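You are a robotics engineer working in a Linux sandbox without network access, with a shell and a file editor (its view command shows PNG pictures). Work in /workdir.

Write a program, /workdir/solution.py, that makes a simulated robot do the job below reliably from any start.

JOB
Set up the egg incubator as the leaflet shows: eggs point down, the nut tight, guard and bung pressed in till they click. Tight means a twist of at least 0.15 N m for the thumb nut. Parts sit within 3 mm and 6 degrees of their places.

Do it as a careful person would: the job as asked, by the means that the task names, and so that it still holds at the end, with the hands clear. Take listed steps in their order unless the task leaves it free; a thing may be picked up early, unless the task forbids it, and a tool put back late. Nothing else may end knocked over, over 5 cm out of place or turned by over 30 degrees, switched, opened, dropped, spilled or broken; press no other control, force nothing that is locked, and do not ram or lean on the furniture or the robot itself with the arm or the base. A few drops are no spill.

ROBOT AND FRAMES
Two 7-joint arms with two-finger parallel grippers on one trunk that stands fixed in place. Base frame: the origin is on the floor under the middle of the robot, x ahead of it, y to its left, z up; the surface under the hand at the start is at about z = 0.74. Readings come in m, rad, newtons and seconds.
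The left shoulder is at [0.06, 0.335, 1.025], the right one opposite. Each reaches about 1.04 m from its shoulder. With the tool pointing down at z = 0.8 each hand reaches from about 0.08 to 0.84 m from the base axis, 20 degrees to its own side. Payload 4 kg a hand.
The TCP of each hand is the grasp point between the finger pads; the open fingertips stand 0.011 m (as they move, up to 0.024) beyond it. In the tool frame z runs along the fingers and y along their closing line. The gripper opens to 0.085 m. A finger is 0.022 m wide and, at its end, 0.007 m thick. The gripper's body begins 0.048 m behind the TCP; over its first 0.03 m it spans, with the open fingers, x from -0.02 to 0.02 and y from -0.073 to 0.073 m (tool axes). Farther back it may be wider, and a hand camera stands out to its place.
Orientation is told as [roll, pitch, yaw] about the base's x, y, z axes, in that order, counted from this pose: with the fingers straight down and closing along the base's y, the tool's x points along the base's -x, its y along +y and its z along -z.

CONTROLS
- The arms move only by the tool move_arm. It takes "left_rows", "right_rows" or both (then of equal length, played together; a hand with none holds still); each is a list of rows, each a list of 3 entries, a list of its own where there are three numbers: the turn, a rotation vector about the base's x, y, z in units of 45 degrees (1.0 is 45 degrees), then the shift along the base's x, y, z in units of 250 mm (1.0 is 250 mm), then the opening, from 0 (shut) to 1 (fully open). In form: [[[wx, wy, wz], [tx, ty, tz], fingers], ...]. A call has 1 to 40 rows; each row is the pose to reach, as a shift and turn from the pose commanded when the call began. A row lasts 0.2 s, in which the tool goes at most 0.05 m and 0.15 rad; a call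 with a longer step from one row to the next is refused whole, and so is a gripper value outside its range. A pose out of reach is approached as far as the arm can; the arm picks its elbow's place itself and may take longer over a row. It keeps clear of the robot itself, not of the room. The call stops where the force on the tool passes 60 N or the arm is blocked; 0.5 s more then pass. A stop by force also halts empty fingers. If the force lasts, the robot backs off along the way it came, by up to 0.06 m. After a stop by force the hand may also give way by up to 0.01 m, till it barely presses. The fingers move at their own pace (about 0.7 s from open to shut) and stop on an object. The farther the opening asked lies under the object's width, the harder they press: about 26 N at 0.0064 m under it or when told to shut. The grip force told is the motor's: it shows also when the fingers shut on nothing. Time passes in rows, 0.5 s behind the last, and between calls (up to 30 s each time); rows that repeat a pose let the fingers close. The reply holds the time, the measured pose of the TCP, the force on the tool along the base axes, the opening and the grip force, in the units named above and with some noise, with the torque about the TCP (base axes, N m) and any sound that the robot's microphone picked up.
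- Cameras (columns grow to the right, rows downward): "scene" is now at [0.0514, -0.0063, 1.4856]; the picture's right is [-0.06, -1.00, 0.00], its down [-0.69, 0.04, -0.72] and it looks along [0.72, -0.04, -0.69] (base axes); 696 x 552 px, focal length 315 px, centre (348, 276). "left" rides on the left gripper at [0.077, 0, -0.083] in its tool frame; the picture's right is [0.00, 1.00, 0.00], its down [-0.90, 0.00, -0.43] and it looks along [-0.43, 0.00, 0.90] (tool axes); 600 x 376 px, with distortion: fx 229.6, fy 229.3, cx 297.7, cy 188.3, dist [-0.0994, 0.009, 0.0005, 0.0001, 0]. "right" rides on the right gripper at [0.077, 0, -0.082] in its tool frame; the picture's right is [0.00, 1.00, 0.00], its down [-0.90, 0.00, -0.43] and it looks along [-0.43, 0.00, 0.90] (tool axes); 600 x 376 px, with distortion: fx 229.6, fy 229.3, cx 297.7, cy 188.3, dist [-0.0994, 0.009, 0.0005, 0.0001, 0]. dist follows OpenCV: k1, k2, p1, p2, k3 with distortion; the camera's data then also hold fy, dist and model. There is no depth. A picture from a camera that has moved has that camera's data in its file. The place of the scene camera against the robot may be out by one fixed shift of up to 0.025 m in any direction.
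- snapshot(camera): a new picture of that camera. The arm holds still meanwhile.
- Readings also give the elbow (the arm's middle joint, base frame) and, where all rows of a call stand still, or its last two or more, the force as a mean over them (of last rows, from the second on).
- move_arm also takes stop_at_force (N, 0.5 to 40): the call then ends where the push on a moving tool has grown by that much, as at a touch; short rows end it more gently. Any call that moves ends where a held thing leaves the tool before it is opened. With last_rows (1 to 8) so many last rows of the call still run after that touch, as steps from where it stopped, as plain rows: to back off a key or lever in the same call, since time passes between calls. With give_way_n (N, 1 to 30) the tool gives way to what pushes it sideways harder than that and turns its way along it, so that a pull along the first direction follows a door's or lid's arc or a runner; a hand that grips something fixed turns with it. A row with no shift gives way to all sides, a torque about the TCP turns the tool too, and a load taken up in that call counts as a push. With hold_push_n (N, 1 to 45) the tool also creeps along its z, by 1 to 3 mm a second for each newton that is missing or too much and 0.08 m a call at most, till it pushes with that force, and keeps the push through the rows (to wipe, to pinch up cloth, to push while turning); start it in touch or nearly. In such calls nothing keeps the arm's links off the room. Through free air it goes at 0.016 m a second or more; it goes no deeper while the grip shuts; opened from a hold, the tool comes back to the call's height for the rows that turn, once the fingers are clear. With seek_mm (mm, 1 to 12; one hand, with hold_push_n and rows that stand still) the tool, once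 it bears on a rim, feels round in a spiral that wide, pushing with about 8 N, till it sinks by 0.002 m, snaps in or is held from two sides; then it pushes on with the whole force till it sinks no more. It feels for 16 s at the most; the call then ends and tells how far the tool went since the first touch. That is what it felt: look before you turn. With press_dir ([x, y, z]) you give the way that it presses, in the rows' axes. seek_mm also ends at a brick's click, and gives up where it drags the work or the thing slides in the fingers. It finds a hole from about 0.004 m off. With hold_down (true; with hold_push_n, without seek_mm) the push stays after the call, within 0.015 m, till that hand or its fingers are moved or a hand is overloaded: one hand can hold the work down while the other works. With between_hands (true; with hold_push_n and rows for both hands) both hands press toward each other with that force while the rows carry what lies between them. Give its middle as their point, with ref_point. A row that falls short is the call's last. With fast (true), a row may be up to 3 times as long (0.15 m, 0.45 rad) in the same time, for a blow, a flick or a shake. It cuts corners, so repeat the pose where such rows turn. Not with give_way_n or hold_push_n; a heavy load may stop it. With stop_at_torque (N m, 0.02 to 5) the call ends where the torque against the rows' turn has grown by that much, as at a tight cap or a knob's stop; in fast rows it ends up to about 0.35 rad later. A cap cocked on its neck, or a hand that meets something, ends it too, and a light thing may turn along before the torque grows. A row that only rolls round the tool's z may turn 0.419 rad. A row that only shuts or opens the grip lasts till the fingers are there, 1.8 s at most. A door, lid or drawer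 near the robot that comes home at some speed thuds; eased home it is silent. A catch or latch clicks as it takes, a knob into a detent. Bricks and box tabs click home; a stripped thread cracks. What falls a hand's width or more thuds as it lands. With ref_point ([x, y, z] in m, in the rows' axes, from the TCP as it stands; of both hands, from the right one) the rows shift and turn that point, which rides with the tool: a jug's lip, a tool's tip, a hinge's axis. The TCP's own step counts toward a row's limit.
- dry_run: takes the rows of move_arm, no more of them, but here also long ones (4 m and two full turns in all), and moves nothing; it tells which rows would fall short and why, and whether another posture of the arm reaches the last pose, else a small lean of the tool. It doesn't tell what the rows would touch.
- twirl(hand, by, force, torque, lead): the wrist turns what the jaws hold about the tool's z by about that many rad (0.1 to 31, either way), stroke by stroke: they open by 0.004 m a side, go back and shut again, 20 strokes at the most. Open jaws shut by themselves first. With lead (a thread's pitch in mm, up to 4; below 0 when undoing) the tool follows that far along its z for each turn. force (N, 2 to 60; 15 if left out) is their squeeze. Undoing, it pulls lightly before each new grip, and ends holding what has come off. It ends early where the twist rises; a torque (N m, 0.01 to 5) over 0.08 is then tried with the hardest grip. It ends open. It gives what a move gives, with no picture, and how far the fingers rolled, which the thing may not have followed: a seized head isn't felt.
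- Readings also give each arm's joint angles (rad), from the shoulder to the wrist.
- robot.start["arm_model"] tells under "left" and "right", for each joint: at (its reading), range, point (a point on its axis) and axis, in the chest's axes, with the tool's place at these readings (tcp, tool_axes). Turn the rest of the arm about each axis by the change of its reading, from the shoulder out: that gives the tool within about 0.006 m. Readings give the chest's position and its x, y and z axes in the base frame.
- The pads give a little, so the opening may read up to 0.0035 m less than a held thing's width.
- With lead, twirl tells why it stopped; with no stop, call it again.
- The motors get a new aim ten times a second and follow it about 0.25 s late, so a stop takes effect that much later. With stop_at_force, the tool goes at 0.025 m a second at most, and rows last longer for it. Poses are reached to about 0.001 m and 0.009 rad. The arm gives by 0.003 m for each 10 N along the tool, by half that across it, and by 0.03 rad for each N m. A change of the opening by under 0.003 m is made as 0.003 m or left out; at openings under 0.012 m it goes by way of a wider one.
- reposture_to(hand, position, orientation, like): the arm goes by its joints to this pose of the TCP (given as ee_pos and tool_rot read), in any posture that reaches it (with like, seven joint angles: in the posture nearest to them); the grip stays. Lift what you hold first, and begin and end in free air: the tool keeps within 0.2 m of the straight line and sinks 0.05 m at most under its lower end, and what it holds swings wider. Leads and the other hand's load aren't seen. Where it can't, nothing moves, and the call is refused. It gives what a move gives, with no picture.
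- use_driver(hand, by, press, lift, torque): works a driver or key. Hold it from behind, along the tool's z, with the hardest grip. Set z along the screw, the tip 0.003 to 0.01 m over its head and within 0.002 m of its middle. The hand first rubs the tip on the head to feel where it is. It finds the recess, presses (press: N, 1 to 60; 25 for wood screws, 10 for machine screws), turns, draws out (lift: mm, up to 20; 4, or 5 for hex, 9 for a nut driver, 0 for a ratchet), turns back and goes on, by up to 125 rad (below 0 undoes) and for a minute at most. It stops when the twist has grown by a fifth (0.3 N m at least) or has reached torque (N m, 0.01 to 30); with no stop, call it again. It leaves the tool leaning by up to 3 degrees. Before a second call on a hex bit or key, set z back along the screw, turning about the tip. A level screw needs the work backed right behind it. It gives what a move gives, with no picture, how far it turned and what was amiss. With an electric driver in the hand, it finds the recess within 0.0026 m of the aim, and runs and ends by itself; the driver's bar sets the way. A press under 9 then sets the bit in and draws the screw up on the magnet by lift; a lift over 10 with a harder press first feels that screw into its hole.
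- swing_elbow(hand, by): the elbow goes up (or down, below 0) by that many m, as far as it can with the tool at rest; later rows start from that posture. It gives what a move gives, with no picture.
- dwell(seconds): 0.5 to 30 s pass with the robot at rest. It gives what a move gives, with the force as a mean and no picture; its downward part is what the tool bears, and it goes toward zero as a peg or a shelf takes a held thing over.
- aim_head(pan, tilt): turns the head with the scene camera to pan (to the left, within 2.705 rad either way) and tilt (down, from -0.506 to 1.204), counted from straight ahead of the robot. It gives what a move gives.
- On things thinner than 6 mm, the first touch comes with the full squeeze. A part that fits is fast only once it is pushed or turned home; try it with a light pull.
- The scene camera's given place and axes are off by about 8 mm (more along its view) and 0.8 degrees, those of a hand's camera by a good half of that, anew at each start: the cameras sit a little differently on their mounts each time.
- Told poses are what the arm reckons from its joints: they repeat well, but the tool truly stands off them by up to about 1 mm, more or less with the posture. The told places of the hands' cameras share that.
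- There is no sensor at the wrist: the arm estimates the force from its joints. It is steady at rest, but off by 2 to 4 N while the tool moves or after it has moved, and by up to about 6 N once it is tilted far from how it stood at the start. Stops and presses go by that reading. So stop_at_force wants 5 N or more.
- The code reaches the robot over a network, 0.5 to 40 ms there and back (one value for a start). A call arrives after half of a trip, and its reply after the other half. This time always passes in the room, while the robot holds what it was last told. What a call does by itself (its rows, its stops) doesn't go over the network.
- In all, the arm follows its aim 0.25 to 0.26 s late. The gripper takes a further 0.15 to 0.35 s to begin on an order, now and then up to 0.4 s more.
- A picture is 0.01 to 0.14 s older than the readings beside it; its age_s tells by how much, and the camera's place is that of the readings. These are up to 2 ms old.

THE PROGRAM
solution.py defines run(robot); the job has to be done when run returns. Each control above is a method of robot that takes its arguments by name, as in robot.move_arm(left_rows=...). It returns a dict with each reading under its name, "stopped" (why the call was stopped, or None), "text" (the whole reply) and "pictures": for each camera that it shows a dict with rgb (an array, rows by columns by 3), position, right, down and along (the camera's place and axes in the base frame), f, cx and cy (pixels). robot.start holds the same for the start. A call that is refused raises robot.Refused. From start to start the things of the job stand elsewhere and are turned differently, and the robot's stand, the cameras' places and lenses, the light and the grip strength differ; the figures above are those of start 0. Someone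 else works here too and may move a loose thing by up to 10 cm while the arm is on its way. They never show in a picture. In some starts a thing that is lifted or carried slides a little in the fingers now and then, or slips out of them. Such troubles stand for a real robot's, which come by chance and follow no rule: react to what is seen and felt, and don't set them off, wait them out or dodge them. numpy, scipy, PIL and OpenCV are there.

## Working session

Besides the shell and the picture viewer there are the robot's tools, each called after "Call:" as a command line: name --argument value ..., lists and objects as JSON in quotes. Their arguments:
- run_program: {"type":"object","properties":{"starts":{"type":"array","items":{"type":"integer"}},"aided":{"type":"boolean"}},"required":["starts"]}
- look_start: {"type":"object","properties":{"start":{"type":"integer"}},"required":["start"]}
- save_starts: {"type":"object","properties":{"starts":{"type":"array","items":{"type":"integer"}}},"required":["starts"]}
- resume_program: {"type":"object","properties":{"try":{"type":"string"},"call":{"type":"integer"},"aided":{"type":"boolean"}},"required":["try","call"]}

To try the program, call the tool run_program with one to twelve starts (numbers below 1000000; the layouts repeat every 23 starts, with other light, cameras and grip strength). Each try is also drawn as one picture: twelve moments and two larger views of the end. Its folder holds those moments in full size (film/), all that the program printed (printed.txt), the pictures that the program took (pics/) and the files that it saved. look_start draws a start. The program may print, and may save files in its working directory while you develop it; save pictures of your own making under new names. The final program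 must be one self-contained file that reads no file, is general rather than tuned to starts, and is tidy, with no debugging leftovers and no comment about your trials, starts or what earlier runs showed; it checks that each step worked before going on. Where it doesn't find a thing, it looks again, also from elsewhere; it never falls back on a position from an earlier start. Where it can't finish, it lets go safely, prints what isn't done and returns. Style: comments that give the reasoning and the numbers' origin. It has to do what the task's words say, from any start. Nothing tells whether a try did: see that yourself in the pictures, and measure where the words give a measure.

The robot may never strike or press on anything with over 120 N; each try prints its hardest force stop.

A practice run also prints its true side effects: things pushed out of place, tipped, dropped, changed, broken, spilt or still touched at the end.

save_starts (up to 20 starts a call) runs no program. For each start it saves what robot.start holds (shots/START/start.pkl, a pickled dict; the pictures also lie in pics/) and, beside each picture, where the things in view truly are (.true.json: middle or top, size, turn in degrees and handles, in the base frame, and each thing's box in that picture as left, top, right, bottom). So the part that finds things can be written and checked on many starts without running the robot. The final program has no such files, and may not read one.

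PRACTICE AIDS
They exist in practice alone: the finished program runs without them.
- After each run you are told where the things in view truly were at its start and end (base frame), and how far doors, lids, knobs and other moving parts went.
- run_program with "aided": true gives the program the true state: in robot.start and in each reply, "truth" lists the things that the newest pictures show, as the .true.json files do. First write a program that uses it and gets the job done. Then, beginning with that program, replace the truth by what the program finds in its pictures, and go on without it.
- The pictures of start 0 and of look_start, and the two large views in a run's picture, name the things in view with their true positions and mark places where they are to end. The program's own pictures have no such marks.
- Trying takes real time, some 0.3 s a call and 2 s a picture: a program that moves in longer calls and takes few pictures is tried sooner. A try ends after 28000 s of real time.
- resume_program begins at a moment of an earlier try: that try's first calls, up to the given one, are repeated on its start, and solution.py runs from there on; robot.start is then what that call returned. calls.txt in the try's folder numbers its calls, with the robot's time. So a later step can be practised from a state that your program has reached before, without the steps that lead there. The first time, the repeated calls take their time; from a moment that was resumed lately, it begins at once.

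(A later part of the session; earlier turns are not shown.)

```bash
cd /workdir && cat src/p1_shapes.py
```

```text
"""Sets up the egg incubator in the order of its leaflet.

Pot, guard, egg plate, thumb nut, six eggs, cover, bung and thermometer are each found by colour, measured by
fitting their outline to the hand cameras' pictures, carried by whichever hand can do it, and checked in place.
"""
import cv2
import numpy as np
from scipy.ndimage import gaussian_filter1d
from scipy.spatial.transform import Rotation

MM = 1e-3
DEG = np.pi / 180
TABLE = 0.74
UP = np.array([0.0, 0.0, 1.0])


class Trouble(Exception):
    """A step went wrong; the text says how."""


def turn(vector):
    return Rotation.from_rotvec(vector).as_matrix()


def wrap(angle):
    return (angle + np.pi) % (2 * np.pi) - np.pi


def unit(v):
    return v / np.linalg.norm(v, axis=-1, keepdims=True)


def ramp(x, low, high):
    return np.clip((x - low) / (high - low), 0, 1)


# ---------------------------------------------------------------------------------------------------------------
# Shapes. Sizes are in mm, measured on the parts in close pictures from several sides. A part's origin is the
# middle of its foot, with z up as it stands in the finished incubator.
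# ---------------------------------------------------------------------------------------------------------------

def box(x, y, z0, z1, half_x, half_y):
    """A solid: its middle, its half sizes, whether it is round about z, and the radius of its edges."""
    return [x, y, (z0 + z1) / 2, half_x, half_y, (z1 - z0) / 2, 0, 0]


def drum(x, y, z0, z1, radius, edge=0):
    return [x, y, (z0 + z1) / 2, radius, radius, (z1 - z0) / 2, 1, edge]


def circle(x, y, z, radius, n=40):
    a = np.arange(n) * 2 * np.pi / n
    return np.c_[x + radius * np.cos(a), y + radius * np.sin(a), np.full(n, z)]


def tube(x, y, z0, z1, radius):
    return np.vstack([circle(x, y, z0, radius), circle(x, y, z1, radius)])


def corners(half_x, half_y, *heights):
    return np.array([[i * half_x, j * half_y, z] for z in heights for i in (-1, 1) for j in (-1, 1)], float)


class Outline:
    """The convex outline of some points, and what its edge looks like.

    The picture's `channel` is higher inside than outside if sign is 1, lower if it is -1. `colour` is the part's
    colour beside the edge. Edges lower than `above` lie in the part's own shadow and would bias a fit.
    """

    def __init__(self, points, channel, colour=None, sign=1, above=-1, gap=3.0):
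        self.points = np.asarray(points) * MM
        self.channel, self.colour, self.sign, self.above, self.gap = channel, colour, sign, above * MM, gap


class Shape:
    """A kind of thing: solids to keep clear of, outlines to fit, and the coloured patch that gives it away."""

    def __init__(self, solids, outlines=(), middle=0, patch=None, clear=()):
        table = np.array(solids, float)
        self.centres, self.halves, self.edges = table[:, :3] * MM, table[:, 3:6] * MM, table[:, 7] * MM
        self.round = table[:, 6] > 0
        self.opaque = np.array([k not in clear for k in range(len(table))])
        self.outlines, self.patch = outlines, patch
        self.middle = UP * middle * MM
        self.radius = np.max(np.linalg.norm(np.abs(self.centres - self.middle) + self.halves, axis=1))

    def distance(self, points, opaque_only=False):
        """Signed distance of points, given in the shape's own frame, from its solids."""
        best = np.full(points.shape[:-1], 1.0)
        for k in np.flatnonzero(self.opaque | (not opaque_only)):
            d = np.abs(points - self.centres[k])
            half = self.halves[k] - self.edges[k]
            if self.round[k]:
                parts = [np.hypot(d[..., 0], d[..., 1]) - half[0], d[..., 2] - half[2]]
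            else:
                parts = [d[..., i] - half[i] for i in range(3)]
            outside = np.sqrt(sum(np.maximum(q, 0) ** 2 for q in parts))
            best = np.minimum(best, outside + np.minimum(np.maximum.reduce(parts), 0) - self.edges[k])
        return best


def egg_points():
    t = np.linspace(0.1, np.pi - 0.1, 26)
    radii = 21.1 * np.sin(t) * (1 - 0.15 * np.cos(t) + 0.05 * np.cos(t) ** 2)
    return np.vstack([circle(0, 0, z, r, 32) for z, r in zip(27.8 * (1 - np.cos(t)), radii)])


POSTS = [(-57, 0), (117, 0), (61, 0), (61, 51), (61, -51), (-1, 51), (-1, -51)]
EGG_HOLES = [(x, y) for x in (0, -62, 62) for y in (-32, 32)]
STAND_HOLES = [(x, y) for x in (0, -62, 62) for y in (-30, 30)]

# patch = (colour, height, half length, half width); no half width means that it is round.
SHAPES = {
    'base': Shape(
        [box(0, 0, 0, 22, 140, 80), drum(-100, 0, 22, 30, 27), drum(61, 0, 42, 64, 3)]
        + [box(0, s * 75, 0, 44, 140, 5) for s in (-1, 1)] + [box(s * 135, 0, 0, 44, 5, 80) for s in (-1, 1)]
        + [box(0, s * 78, 0, 50.5, 140, 2) for s in (-1, 1)] + [box(s * 138, 0, 0, 50.5, 2, 80) for s in (-1, 1)]
        + [drum(x, y, 22, 42, 6) for x, y in POSTS] + [drum(-1, s * 51, 42, 53, 3) for s in (-1, 1)],
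        [Outline(corners(140, 80, 2, 50.5), 'yellow', 'yellow', above=45, gap=5),
         Outline(tube(-100, 0, 23, 30, 27.3), 'white', above=28),
         Outline(circle(-100, 0, 30, 23.3), 'white', sign=-1)]
        + [Outline(tube(x, y, 23.5, 41.2, 6.3), 'white', above=27) for x, y in POSTS],
        25, ('yellow', 42, 140, 80)),
    'plate': Shape(
        [box(0, 0, 0, 6, 93, 62), drum(-31, 0, 6, 34, 8)],
        [Outline(corners(93, 62, 0, 5.8), 'green', 'green', above=5, gap=5),
         Outline(tube(-31, 0, 6, 34, 8), 'any', above=12)]
        + [Outline(circle(x, y, 5.8, 17.8), 'green', 'green', -1, gap=4) for x, y in EGG_HOLES]
        + [Outline(circle(x, y, 5.8, 3.3), 'green', sign=-1, gap=1.5) for x, y in ((31, 0), (-31, 51), (-31, -51))],
        10, ('green', 6, 93, 62)),
    'pot': Shape(
        [drum(0, 0, 0, 36, 23)],
        [Outline(tube(0, 0, 0.5, 36, 23), 'blue', 'blue', above=4),
         Outline(circle(0, 0, 36, 19.5), 'light', 'blue', -1)],
        18, ('blue', 25, 24)),
    'guard': Shape(
        [drum(0, 0, 0, 6, 19), drum(0, 0, 6, 9, 23), drum(0, 0, 9, 25, 7)],
        [Outline(circle(0, 0, 9, 23.1), 'white', 'white', gap=2),
         Outline(tube(0, 0, 9, 25, 6.8), 'any', above=14, gap=2)],
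        12, ('white', 10, 22)),
    'nut': Shape(
        [drum(0, 0, 0, 8, 8), drum(0, 0, 8, 22, 13)],
        [Outline(tube(0, 0, 8.5, 21.8, 13.2), 'dark', 'black', gap=2),
         Outline(circle(0, 0, 21.8, 3.2), 'dark', gap=1.5)],
        11, ('black', 17, 14)),
    'bung': Shape(
        [drum(0, 0, 0, 6, 11), drum(0, 0, 6, 20, 13.3)],
        [Outline(np.vstack([tube(0, 0, 6, 19, 13.3), circle(0, 0, 20, 12.3)]), 'blue', 'blue', gap=2)],
        10, ('blue', 16, 14)),
    'egg': Shape(
        [drum(0, 0, 9, 55.5, 21.3, 21), drum(0, 0, 0, 34, 16.5, 16)],
        [Outline(egg_points(), 'any', 'shell', gap=2.5)],
        30, ('shell', 32, 21)),
    'cover': Shape(
        [box(0, 0, 0, 68, 135, 75), box(0, 0, 68, 88, 30, 6)],
        [Outline(corners(29.5, 6, 68, 87.8), 'yellow', 'yellow'),
         Outline(corners(135, 75, 0, 68), 'blue', above=60, gap=6),
         Outline(circle(-100, 0, 68, 17), 'blue'), Outline(circle(-100, 0, 68, 13.4), 'blue', sign=-1),
         Outline(circle(95, 0, 68, 7.3), 'dark', gap=2), Outline(circle(95, 0, 68, 5.4), 'dark', sign=-1, gap=2)],
        44, ('yellow', 84, 30, 8), clear=[0]),
    'thermometer': Shape(
        [drum(0, 0, 33, 46.5, 15), drum(0, 0, 0, 33, 1.8)],
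        [Outline(tube(0, 0, 33, 46.3, 14.8), 'any', gap=2), Outline(tube(0, 0, 0.5, 33, 1.6), 'any', gap=2)],
        39.7, ('metal', 18, 12)),
    'stand': Shape(
        [box(0, 0, 0, 30, 93, 60)],
        [Outline(corners(93, 60, 30), 'light', 'wood', gap=5)]
        + [Outline(circle(x, y, 30, 18), 'light', 'wood', -1, gap=4) for x, y in STAND_HOLES],
        15, ('wood', 30, 93, 60)),
    'block': Shape(
        [box(0, 0, 0, 30, 25, 25)],
        [Outline(corners(25, 25, 30), 'light', 'wood'), Outline(circle(0, 0, 30, 2.5), 'dark', gap=1.5)],
        15, ('wood', 30, 25, 25)),
    # The leaflet is an A3 board that leans back on its strut; its origin is the middle of its lower edge.
    'leaflet': Shape([box(60, 0, 0, 300, 60, 212)], middle=150),
}


class Thing:
    """A shape at a place: axes R and origin p in the robot's base frame."""

    def __init__(self, kind, R, p, shape=None):
        self.kind, self.R, self.p = kind, np.array(R, float), np.array(p, float)
        self.shape = shape or SHAPES[kind]
        self.score = 0.0

    def copy(self):
        return Thing(self.kind, self.R, self.p, self.shape)

    def at(self, *mm):
        return self.p + self.R @ np.array(mm) * MM

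    @property
    def middle(self):
        return self.p + self.R @ self.shape.middle

    @property
    def yaw(self):
        return np.arctan2(self.R[1, 0], self.R[0, 0])

    @property
    def tilt(self):
        return np.arccos(np.clip(self.R[2, 2], -1, 1))

    def shift(self, by, rotation=np.zeros(3)):
        """Moves the thing and turns it about its middle."""
        middle = self.middle + by
        self.R = turn(rotation) @ self.R
        self.p = middle - self.R @ self.shape.middle

    def distance(self, points, opaque_only=False):
        return self.shape.distance((points - self.p) @ self.R, opaque_only)


# How each kind can rest on the table: the tilt of its axis (degrees) and the height of its middle (mm).
# A lying egg dips its point by 11 degrees; the thermometer lies on the rim of its head or stands on its dial.
RESTS = {'egg': [(0, 30), (79, 20.7)], 'thermometer': [(90, 15), (180, 7)], 'pot': [(0, 18), (90, 23), (180, 18)],
         'nut': [(0, 11), (90, 13), (180, 11)], 'bung': [(0, 10), (90, 13.3), (180, 10)]}


def resting(kind, xy, yaw=0.0, rest=None):
    """A thing on the table with its middle over xy; if it lies, its top points along yaw."""
    tilt, height = rest or (0, SHAPES[kind].middle[2] / MM)
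    R = turn(UP * yaw) @ turn([0, tilt * DEG, 0])
    return Thing(kind, R, np.array([xy[0], xy[1], TABLE + height * MM]) - R @ SHAPES[kind].middle)


def finger_reach(opening):
    """How far the fingertips stand beyond the TCP: they swing on 57 mm links, from 11 mm open to 24 mm shut."""
    swing = (opening / 2 - 5 * MM) / (57.15 * MM)
    return min(24 * MM, 11 * MM + 57.15 * MM * (np.sqrt(1 - swing ** 2) - 0.755))


def hand_solids(opening):
    """The hand in its tool frame (mm), measured with the other hand's camera; the fingers come first."""
    face, tip = opening / 2 / MM, finger_reach(opening) / MM

    def span(side, y0, y1, z0, z1, half_x):
        return box(0, side * (y0 + y1) / 2, z0, z1, half_x, (y1 - y0) / 2)

    fingers = [solid for s in (-1, 1) for solid in (
        span(s, face, face + 7.5, tip - 38, tip, 11), span(s, face + 7, face + 13.5, tip - 40, tip - 6, 7),
        span(s, face, face + 17, tip - 50, tip - 35, 14), span(s, face + 5, face + 32, tip - 58, tip - 42, 14),
        span(s, 10, min(70, face + 44), -92, tip - 54, 19))]
    return fingers + [box(0, 0, -100, -48, 21, 38), drum(0, 0, -230, -100, 39), box(-45, 0, -121, -83, 10, 19),
                      box(83, 0, -115, -82, 17, 16), box(60, 0, -172, -135, 25, 46)]


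def hand_points(opening):
    """Points on the hand's surface (tool frame), close together on the fingers, for tests of clearance."""
    points = []
    for k, (x, y, z, hx, hy, hz, _, _) in enumerate(hand_solids(opening)):
        step = 9 if k < 10 and k % 5 < 2 else 24
        axes = [np.linspace(-h, h, int(np.ceil(2 * h / step)) + 1) for h in (hx, hy, hz)]
        grid = np.stack(np.meshgrid(*axes), -1).reshape(-1, 3)
        outer = (np.abs(grid[:, 0]) == hx) | (np.abs(grid[:, 1]) == hy)
        low = grid[:, 2] >= hz - 40
        points.append(grid[outer & low] + [x, y, z])
    return np.vstack(points) * MM
```

```bash
cd /workdir && cat src/p2_vision.py
```

```text
# ---------------------------------------------------------------------------------------------------------------
# Seeing
# ---------------------------------------------------------------------------------------------------------------

class Camera:
    """What is learnt about a hand camera during the run."""

    def __init__(self):
        self.mount = np.zeros(6)     # true place less told place: shift and rotation in the camera's axes
        self.table_colour = None     # all colours are judged against the table's, which cancels the light's cast
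        self.calibrated = False


def lookup(image, uv):
    """The image's values at points uv (..., 2), interpolated."""
    flat = uv.reshape(-1, 2).astype(np.float32)
    padded = np.vstack([flat, np.zeros((-len(flat) % 512, 2), np.float32)]).reshape(-1, 512, 2)
    values = cv2.remap(image, padded, None, cv2.INTER_LINEAR, borderMode=cv2.BORDER_REPLICATE)
    return values.reshape((-1,) + image.shape[2:])[:len(flat)].reshape(uv.shape[:-1] + image.shape[2:])


class View:
    """A picture of a hand camera, with the camera's place and the hand that hides part of it."""

    def __init__(self, picture, camera, tool_R, tool_p, opening):
        self.rgb, self.camera = picture['rgb'], camera
        u, _, vt = np.linalg.svd(np.array([picture['right'], picture['down'], picture['along']]).T)
        self.told_R, self.told_p = u @ vt, np.array(picture['position'], float)
        self.focal = np.array([picture['f'], picture.get('fy', picture['f'])])
        self.centre = np.array([picture['cx'], picture['cy']])
        self.dist = np.array(picture.get('dist', np.zeros(5)), float)
        self.hand = Thing('hand', tool_R, tool_p, Shape(hand_solids(opening)[:11]))
        self.cache = {}

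    @property
    def R(self):
        return self.told_R @ turn(self.camera.mount[3:])

    @property
    def p(self):
        return self.told_p + self.told_R @ self.camera.mount[:3]

    def pixels(self, local):
        depth = np.maximum(local[..., 2], 5 * MM)
        x, y = local[..., 0] / depth, local[..., 1] / depth
        k1, k2, p1, p2, k3 = self.dist
        r2 = x * x + y * y
        bend = 1 + r2 * (k1 + r2 * (k2 + r2 * k3))
        return np.stack([x * bend + 2 * p1 * x * y + p2 * (r2 + 2 * x * x),
                         y * bend + p1 * (r2 + 2 * y * y) + 2 * p2 * x * y], -1) * self.focal + self.centre

    def project(self, points):
        return self.pixels((points - self.p) @ self.R)

    def shows(self, points, border=6):
        local = (points - self.p) @ self.R
        uv = self.pixels(local)
        ahead = np.hypot(local[..., 0], local[..., 1]) < 1.9 * local[..., 2]
        return ahead & np.all((uv > border) & (uv < np.array(self.rgb.shape[1::-1]) - border), -1)

    def free_of_hand(self):
        """1 where the picture isn't hidden by the fingers."""
        mask = np.ones(self.rgb.shape[:2], np.float32)
        for centre, half in zip(self.hand.shape.centres, self.hand.shape.halves):
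            grid = np.stack(np.meshgrid(*[np.linspace(-h, h, 3) for h in half + 3 * MM]), -1).reshape(-1, 3)
            uv = self.project((centre + grid) @ self.hand.R.T + self.hand.p)
            cv2.fillConvexPoly(mask, cv2.convexHull(np.clip(uv, -2000, 2000).astype(np.int32)), 0)
        return mask

    def log_colour(self):
        smooth = cv2.GaussianBlur(self.rgb.astype(np.float32), (0, 0), 1.0) + 4
        red, green, blue = np.log(smooth).transpose(2, 0, 1)
        return np.dstack([red - green, blue - green, green])

    def colour(self, name):
        """How well each pixel has this colour, 0 to 1. The limits lie midway between the parts' colours."""
        if name not in self.cache:
            a, b, light = (self.log_colour() - self.camera.table_colour).astype(np.float32).transpose(2, 0, 1)
            grey = ramp(b - a, 0.13, 0.24) * ramp(b - a, 0.75, 0.55)
            tan = ramp(b, -0.04, -0.11) * ramp(b, -0.75, -0.55) * ramp(a, 0.5, 0.35)
            self.cache[name] = {
                'yellow': lambda: ramp(b, -0.45, -0.7) * ramp(np.abs(a), 0.35, 0.2),
                'blue': lambda: ramp(b - a, 0.6, 0.9) * ramp(b, 0.2, 0.35),
                'green': lambda: ramp(a, -0.3, -0.5) * ramp(b, 0.2, 0.05),
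                'white': lambda: grey * ramp(light, 0.1, 0.4),
                'black': lambda: grey * ramp(light, -0.2, -0.5),
                'shell': lambda: tan * ramp(a, 0.02, 0.065),
                'wood': lambda: tan * ramp(a, 0.09, 0.05) * ramp(a, -0.2, -0.1) * ramp(light, -0.2, 0.1),
                'table': lambda: ramp(np.hypot(a, b - 0.02), 0.15, 0.1) * ramp(np.abs(light), 0.6, 0.45),
                'metal': lambda: metal_map(a, b, light),
            }[name]().astype(np.float32)
        return self.cache[name]

    def channel(self, name):
        """A mix of red, green and blue in which a part stands out; 'any' keeps brightness and both hues."""
        key = 'channel ' + name
        if key not in self.cache:
            r, g, b = (self.rgb * np.float32(100 / np.exp(self.camera.table_colour[2]))).transpose(2, 0, 1)
            self.cache[key] = np.ascontiguousarray({
                'yellow': lambda: g - b, 'green': lambda: g - r, 'blue': lambda: b - r,
                'white': lambda: np.minimum(np.minimum(r, g), b), 'light': lambda: (r + g + b) / 3,
                'dark': lambda: -(r + g + b) / 3, 'any': lambda: np.dstack([(r + g + b) / 3, r - g, g - b]),
            }[name](), np.float32)
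        return self.cache[key]

    def slopes(self, name, blur):
        key = name, blur
        if key not in self.cache:
            smooth = np.atleast_3d(cv2.GaussianBlur(self.channel(name), (0, 0), blur))
            self.cache[key] = [np.ascontiguousarray(g).squeeze() for g in np.gradient(smooth, axis=(1, 0))]
        return self.cache[key]


def metal_map(a, b, light):
    """Polished steel mirrors the room: it is greyer than the table just around it, and lighter or darker."""
    def local(x):
        return x - cv2.resize(cv2.medianBlur(cv2.resize(x, None, fx=1 / 12, fy=1 / 12), 5), x.shape[::-1])

    greyer, lighter = local(b - a), local(light)
    return ramp(greyer + 0.15 * np.abs(lighter), 0.04, 0.16) * ramp(b - a, 0.7, 0.5) * ramp(b - a, -0.05, 0.03)


def learn_table_colour(views):
    """The table fills most of the area before the robot, so its colour is the median there."""
    grid = np.mgrid[0.3:0.8:0.01, -0.5:0.45:0.01, TABLE:TABLE + 0.5].reshape(3, -1).T
    found = []
    for view in views:
        uv = view.project(grid[view.shows(grid)])
        found.append(lookup(view.log_colour(), uv)[lookup(view.free_of_hand(), uv) > 0.5])
    found = np.vstack(found)
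    near = np.linalg.norm((found - np.median(found, 0))[:, :2], axis=1) < 0.1
    views[0].camera.table_colour = np.median(found[near], 0)


RAY_STEPS = np.cumsum(np.r_[2, np.linspace(1.5, 5, 44)]) * MM


def hidden(view, points, thing, others):
    """Which points of a thing lie behind something: each line of sight is followed for 150 mm."""
    rays = unit(view.p - points)
    steps = points[:, None] + rays[:, None] * RAY_STEPS[:, None]
    blocked = np.zeros(len(points), bool)
    for other in [thing] + [o for o in others if o is not thing]:
        to_other = other.middle - points
        along = np.clip(np.sum(to_other * rays, 1), 0, RAY_STEPS[-1])
        near = ~blocked & (np.linalg.norm(to_other - along[:, None] * rays, axis=1) < other.shape.radius + 2 * MM)
        if near.any():
            # A line of sight grazes the thing's own surface, and begins on whatever the thing touches.
            margin = -0.7 * MM if other is thing else np.minimum(0.15 * RAY_STEPS - 1.5 * MM, 1.2 * MM)
            blocked[near] = np.any(other.distance(steps[near], True) < margin, 1)
    steps = view.p - rays[:, None] * np.arange(50, 146, 3)[:, None] * MM
    before = np.linalg.norm(steps - view.p, axis=2) < np.linalg.norm(points - view.p, axis=1)[:, None] - 2 * MM
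    margin = 1.5 * MM if view.camera.calibrated else 6 * MM
    return blocked | np.any((view.hand.distance(steps) < margin) & before, 1)


class Edges:
    """Points on the outlines of a thing as a view should show them, with the outward normals in the picture."""

    def __init__(self, view, thing, others):
        R, p = view.R, view.p
        points, ahead, index = [np.zeros((0, 3))], [np.zeros((0, 3))], [np.zeros(0, int)]
        for k, outline in enumerate(thing.shape.outlines):
            world = outline.points @ thing.R.T + thing.p
            local = (world - p) @ R
            if local[:, 2].min() < 10 * MM:
                continue
            flat = local[:, :2] / local[:, 2:] * view.focal
            i = cv2.convexHull(flat.astype(np.float32), returnPoints=False)[:, 0]
            j = np.roll(i, -1)
            lengths = np.linalg.norm(flat[j] - flat[i], axis=1)
            ends = np.r_[0, np.cumsum(lengths)]
            along = np.arange(outline.gap / 2, ends[-1], max(outline.gap, ends[-1] / 400))
            e = np.searchsorted(ends, along) - 1
            i, j, t = i[e], j[e], (along - ends[e]) / lengths[e]
            t = t * local[i, 2] / (t * local[i, 2] + (1 - t) * local[j, 2])
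            keep = outline.points[i, 2] * (1 - t) + outline.points[j, 2] * t > outline.above
            points.append((world[i] + (world[j] - world[i]) * t[:, None])[keep])
            ahead.append(unit(world[j] - world[i])[keep])
            index.append(np.full(keep.sum(), k))
        points, ahead, index = np.vstack(points), np.vstack(ahead), np.concatenate(index)
        self.total = max(len(points), 1)
        keep = view.shows(points)
        if keep.any():
            keep[keep] = ~hidden(view, points[keep], thing, others)
        self.view, self.points, self.index = view, points[keep], index[keep]
        self.uv = view.project(self.points)
        tangent = unit(view.project(self.points + 0.1 * MM * ahead[keep]) - self.uv)
        self.normals = np.c_[tangent[:, 1], -tangent[:, 0]]
        self.groups = [(thing.shape.outlines[k], self.index == k) for k in np.unique(self.index)]
        # Pixels per metre by which each point moves in the picture as it moves along the base's axes.
        self.motion = np.stack([view.project(self.points + 0.1 * MM * axis) - self.uv for axis in np.eye(3)], -1) / (
            0.1 * MM)

    def measure(self, reach):
        """Finds the real edge along each normal: its offset (px) and a weight that is 0 where there is none."""
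        offsets, weights = np.zeros(len(self.uv)), np.zeros(len(self.uv))
        s = np.arange(-reach - 1.5, reach + 1.6, 0.25)
        for outline, chosen in self.groups:
            uv, n = self.uv[chosen], self.normals[chosen]
            line = uv[:, None] + n[:, None] * s[:, None]
            image = self.view.channel(outline.channel)
            profile = sum(lookup(image, line + k * n[:, None, ::-1] * [-1, 1]) for k in (-1, 0, 1)) / 3
            slope = 4 * gaussian_filter1d(profile, 2.5, axis=1, order=1, mode='nearest')
            slope = np.linalg.norm(slope, axis=2) if outline.channel == 'any' else -outline.sign * slope
            merit = np.tanh(slope / 25) * np.exp(-0.5 * (s / reach) ** 2)
            if outline.colour:
                merit = merit * (0.15 + lookup(self.view.colour(outline.colour), line - 2 * outline.sign * n[:, None]))
            peak = (slope[:, 1:-1] >= slope[:, :-2]) & (slope[:, 1:-1] > slope[:, 2:])
            k, row = np.argmax(merit[:, 1:-1] * peak, 1) + 1, np.arange(len(uv))
            before, top, after = slope[row, k - 1], slope[row, k], slope[row, k + 1]
            offsets[chosen] = s[k] + 0.25 * np.clip((after - before) / np.maximum(
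                2 * (2 * top - before - after), 1e-6), -1, 1)
            # The grain of the pictures alone gives slopes of 1 to 2 grey levels a pixel.
            weights[chosen] = ramp(top, 2, 6) * peak[row, k - 1]
        return offsets, weights

    def colour_match(self):
        match = np.ones(len(self.uv))
        for outline, chosen in self.groups:
            if outline.colour:
                beside = self.uv[chosen] - 2.5 * outline.sign * self.normals[chosen]
                match[chosen] = ramp(lookup(self.view.colour(outline.colour), beside), -0.1, 0.5)
        return match


def on_table(thing):
    """The ways in which a thing on a level surface is free, as columns of shift and turn, one sigma each."""
    turns = thing.kind in ('base', 'plate', 'cover', 'stand', 'block') or 0.5 < thing.tilt < np.pi - 0.5
    return np.diag([10 * MM, 10 * MM, 0, 0, 0, 10 * DEG * turns])


def fit(thing, views, others=(), reaches=(4, 2.5, 1.5), freedom=None, calibrate=False):
    """Moves the thing (and, to calibrate, the camera on its mount) until its outlines lie on the pictures' edges.

    Sets and returns thing.score, the share of the outline in sight that an edge of the right colour confirms.
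    """
    freedom = on_table(thing) if freedom is None else freedom
    mount_sigma = np.r_[[6 * MM] * 3, [0.6 * DEG] * 3] * calibrate
    camera = views[0].camera
    gone = np.r_[np.zeros(6), camera.mount / np.maximum(mount_sigma, 1e-9) * calibrate]
    for reach in reaches:
        rows, offsets, weights = [], [], []
        for view in views:
            edges = Edges(view, thing, others)
            push = np.einsum('ni,nij->nj', edges.normals, edges.motion)
            own = np.c_[push, np.cross(edges.points - thing.middle, push)] @ freedom
            mount = -np.c_[push @ view.R, np.cross(edges.points - view.p, push) @ view.R] * mount_sigma
            offset, weight = edges.measure(reach)
            rows.append(np.c_[own, mount]), offsets.append(offset), weights.append(weight)
        rows, offsets, weights = np.vstack(rows), np.concatenate(offsets), np.concatenate(weights)
        step = np.zeros(12)
        for scale in np.linspace(reach, 0.25 * reach, 6):
            # Neighbouring points err alike, so each counts as if it were good to a whole pixel only.
            w = weights / (1 + ((offsets - rows @ step) / scale) ** 2)
            step = np.linalg.solve(rows.T @ (rows * w[:, None]) + np.eye(12), rows.T @ (w * offsets) - gone)
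        gone += step
        move = freedom @ step[:6]
        thing.shift(move[:3], move[3:])
        camera.mount = camera.mount + mount_sigma * step[6:]
    return rate(thing, views, others)


def rate(thing, views, others=()):
    """The share of the visible outline that the pictures confirm; thing.seen is the share that is visible."""
    good = count = total = 0
    for view in views:
        edges = Edges(view, thing, others)
        offsets, weights = edges.measure(2)
        good += np.sum(weights * np.exp(-0.5 * (offsets / 0.9) ** 2) * edges.colour_match())
        count, total = count + len(offsets), total + edges.total
    thing.score, thing.seen = good / (count + 5), count / total
    return thing.score


def slide(thing, views, others, radius):
    """Slides the thing over a grid on the table to where its outlines meet the most edges; returns that merit."""
    step = max(radius / 9, 1.0 * MM)
    grid = np.mgrid[-radius:radius + step / 2:step, -radius:radius + step / 2:step].reshape(2, -1).T
    merit, count = np.zeros(len(grid)), 0
    for view in views:
        edges = Edges(view, thing, others)
        blur = float(np.clip(np.round(0.5 * step * view.focal[0] / np.linalg.norm(thing.middle - view.p)), 1, 3))
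        count += len(edges.uv)
        for outline, chosen in edges.groups:
            n = edges.normals[chosen]
            uv = edges.uv[chosen] + np.einsum('nij,gj->gni', edges.motion[chosen][..., :2], grid)
            gx, gy = [lookup(g, uv).reshape(uv.shape[:2] + (-1,)) for g in view.slopes(outline.channel, blur)]
            across, along = gx * n[:, :1] + gy * n[:, 1:], gx * n[:, 1:] - gy * n[:, :1]
            across = np.linalg.norm(across, axis=2) if outline.channel == 'any' else -outline.sign * across[..., 0]
            value = np.tanh(np.maximum(across - 0.7 * np.linalg.norm(along, axis=2), 0) * blur / 6)
            if outline.colour:
                value *= 0.25 + 0.75 * lookup(view.colour(outline.colour), uv - 2.5 * outline.sign * n)
            merit += value.sum(1)
    thing.shift(np.r_[grid[np.argmax(merit)], 0])
    return merit.max() / (count + 10)


CELL = 3 * MM
AREA = np.moveaxis(np.mgrid[0.15:1.05:CELL, -0.85:0.75:CELL], 0, -1)


def top_map(views, colour, height):
    """The colour seen from above on a level plane, over AREA; steep and near views count most."""
    points = np.dstack([AREA, np.full(AREA.shape[:2], TABLE + height)])
    total, weights = np.zeros(AREA.shape[:2]), np.zeros(AREA.shape[:2])
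    for view in views:
        uv, away = view.project(points), points - view.p
        weight = (0.3 * np.abs(away[..., 2]) / np.sum(away ** 2, 2)) ** 3
        weight = np.minimum(weight, 1) * view.shows(points, 2) * lookup(view.free_of_hand(), uv)
        total += weight * lookup(view.colour(colour), uv)
        weights += weight
    return (total / (weights + 2e-3)).astype(np.float32)


def match_patch(picture, inside, border, yaws, count, spacing):
    """The best places (merit, xy, yaw) for a patch with colour where inside(x, y) and none where border(x, y)."""
    span = np.arange(-80, 81) * CELL
    x, y = np.meshgrid(span, span, indexing='ij')
    merits = []
    for yaw in yaws:
        u, v = np.cos(yaw) * x + np.sin(yaw) * y, np.cos(yaw) * y - np.sin(yaw) * x
        plus, minus = inside(u, v), border(u, v) & ~inside(u, v)
        cut = min(np.argmax((plus | minus).any(0)), np.argmax((plus | minus).any(1)))
        kernel = (plus / plus.sum() - minus / minus.sum())[cut:161 - cut, cut:161 - cut]
        merits.append(cv2.filter2D(picture, -1, kernel.astype(np.float32), borderType=cv2.BORDER_CONSTANT))
    merit, which = np.max(merits, 0), np.argmax(merits, 0)
    found = []
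    for _ in range(count):
        cell = np.unravel_index(np.argmax(merit), merit.shape)
        found.append((merit[cell], AREA[cell], yaws[which[cell]]))
        merit[np.linalg.norm(AREA - AREA[cell], axis=2) < spacing] = -1
    return found


def covered(things, height):
    """The cells of AREA that these things stand on."""
    mask = np.zeros(AREA.shape[:2], bool)
    for thing in things:
        near = np.linalg.norm(AREA - thing.middle[:2], axis=2) < thing.shape.radius
        points = np.c_[AREA[near], np.full(near.sum(), TABLE + height)]
        mask[near] |= thing.distance(points) < 2 * MM
    return mask


def best_views(views, point, count=3):
    """The views that show a point best: from near, and clear of the fingers."""
    ring = point + circle(0, 0, 0, 0.02, 6)
    merits = [np.mean(view.shows(ring) * lookup(view.free_of_hand(), view.project(ring)))
              / np.linalg.norm(point - view.p) for view in views]
    return [views[k] for k in np.argsort(merits)[::-1][:count] if merits[k] > 0.3 * max(merits)]


def guesses(kind, xy, yaw, things):
    """The poses that a thing seen at about xy may have, each with whether it is free to slide."""
    if len(SHAPES[kind].patch) == 4:
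        return [(resting(kind, xy, yaw + flip), True) for flip in (0, np.pi)[:1 if kind in ('stand', 'block') else 2]]
    poses = []
    for rest in RESTS.get(kind, [None]):
        lying = rest is not None and 45 < rest[0] < 135
        poses += [(resting(kind, xy, a, rest), True) for a in np.arange(0, 360, 20 if lying else 360) * DEG]
    for holder in things:
        # An egg sinks into the stand till its point is 12 mm over the table; the thermometer's head rests on its block.
        if (kind, holder.kind) == ('egg', 'stand'):
            seats = [holder.at(x, y, 12) for x, y in STAND_HOLES]
        elif (kind, holder.kind) == ('thermometer', 'block'):
            seats = [holder.at(0, 0, 5)]
        else:
            continue
        poses += [(Thing(kind, np.eye(3), p), False) for p in seats if np.linalg.norm(p[:2] - xy) < 30 * MM]
    return poses


def identify(kind, xy, yaw, views, things, radius=14 * MM):
    """The pose near xy that fits the views best, or None."""
    views = best_views(views, np.r_[xy, TABLE + SHAPES[kind].patch[1] * MM], 4 if SHAPES[kind].radius > 0.1 else 3)
    if not views:
        return None
    near = [t for t in things if np.linalg.norm(t.middle[:2] - xy) < t.shape.radius + SHAPES[kind].radius + 0.1]
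    ranked = []
    for thing, loose in guesses(kind, xy, yaw, near):
        merit = slide(thing, views, near, radius if loose else 3 * MM)
        if not loose or all(t.distance(thing.middle) > 7 * MM for t in near):
            ranked.append((merit, thing))
    ranked.sort(key=lambda entry: -entry[0])
    # The best of each way to rest is fitted, and the runner-up too, since a lying thing may lie end for end.
    best_of_rest = {(round(t.tilt, 1), round(t.middle[2], 3)): t for _, t in ranked[::-1]}
    finalists = [t for m, t in ranked if m > 0.6 * ranked[0][0] and t in best_of_rest.values()]
    for thing in list(finalists):
        if 0.5 < thing.tilt < np.pi - 0.5:
            finalists.append(thing.copy())
            finalists[-1].shift(np.zeros(3), UP * np.pi)
    for thing in finalists:
        fit(thing, views, near)
    # Things stand upright far more often than not, so another pose has to fit clearly better.
    return max(finalists, key=lambda t: t.score + 0.03 * (t.tilt < 0.1), default=None)


# The least score that shows a thing to be there; glass and polished steel give only part of their outline.
ENOUGH = {'cover': 0.3, 'thermometer': 0.3, 'stand': 0.3, 'base': 0.35, 'block': 0.35}


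def enough(thing):
    return thing is not None and thing.score > ENOUGH.get(thing.kind, 0.42)


def search(kind, views, things, count=1, around=None):
    """Looks for up to `count` things of a kind, apart from the known things; around = (xy, radius) narrows it."""
    colour, height, half_x, *half_y = SHAPES[kind].patch
    a = half_x * MM
    picture = top_map(views, colour, height * MM)
    holders = {'egg': 'stand', 'thermometer': 'block'}.get(kind)
    picture[covered([t for t in things if t.kind != holders], 8 * MM)] = 0
    if around:
        picture[np.linalg.norm(AREA - around[0][:2], axis=2) > around[1] + SHAPES[kind].radius] = 0
    if half_y:
        b = half_y[0] * MM
        seeds = match_patch(picture, lambda u, v: (np.abs(u) < a) & (np.abs(v) < b),
                            lambda u, v: (np.abs(u) < a + 15 * MM) & (np.abs(v) < b + 15 * MM),
                            np.arange(0, 180, 3) * DEG, count + 3, 1.5 * a)
    else:
        seeds = match_patch(picture, lambda u, v: np.hypot(u, v) < a, lambda u, v: np.hypot(u, v) < a + 12 * MM,
                            [0.0], count + (7 if kind == 'thermometer' else 4), 1.5 * a)
    found = []
    for merit, xy, yaw in seeds:
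        if merit < max(0.08, 0.3 * seeds[0][0]) or sum(t.score > 0.65 for t in found) >= count:
            break
        thing = identify(kind, xy, yaw, views, things + [t for t in found if t.score > 0.55])
        if enough(thing) and all(np.linalg.norm(t.middle - thing.middle) > 30 * MM for t in found):
            found.append(thing)
    return sorted(found, key=lambda t: -t.score)[:count]


def find_leaflet(views):
    """The leaflet's lower edge is the long line where the table turns white, at the far side."""
    picture = np.maximum(top_map(views, 'white', 5 * MM), 0) * (AREA[..., 0] > 0.6)
    merit, xy, yaw = match_patch(picture, lambda u, v: (u > 0) & (u < 20 * MM) & (np.abs(v) < 0.21),
                                 lambda u, v: (u > -20 * MM) & (u < 20 * MM) & (np.abs(v) < 0.235),
                                 np.arange(-20, 21, 2) * DEG, 1, 0)[0]
    return [Thing('leaflet', turn(UP * yaw) @ turn([0, 24 * DEG, 0]), np.r_[xy, TABLE])] if merit > 0.25 else []
```

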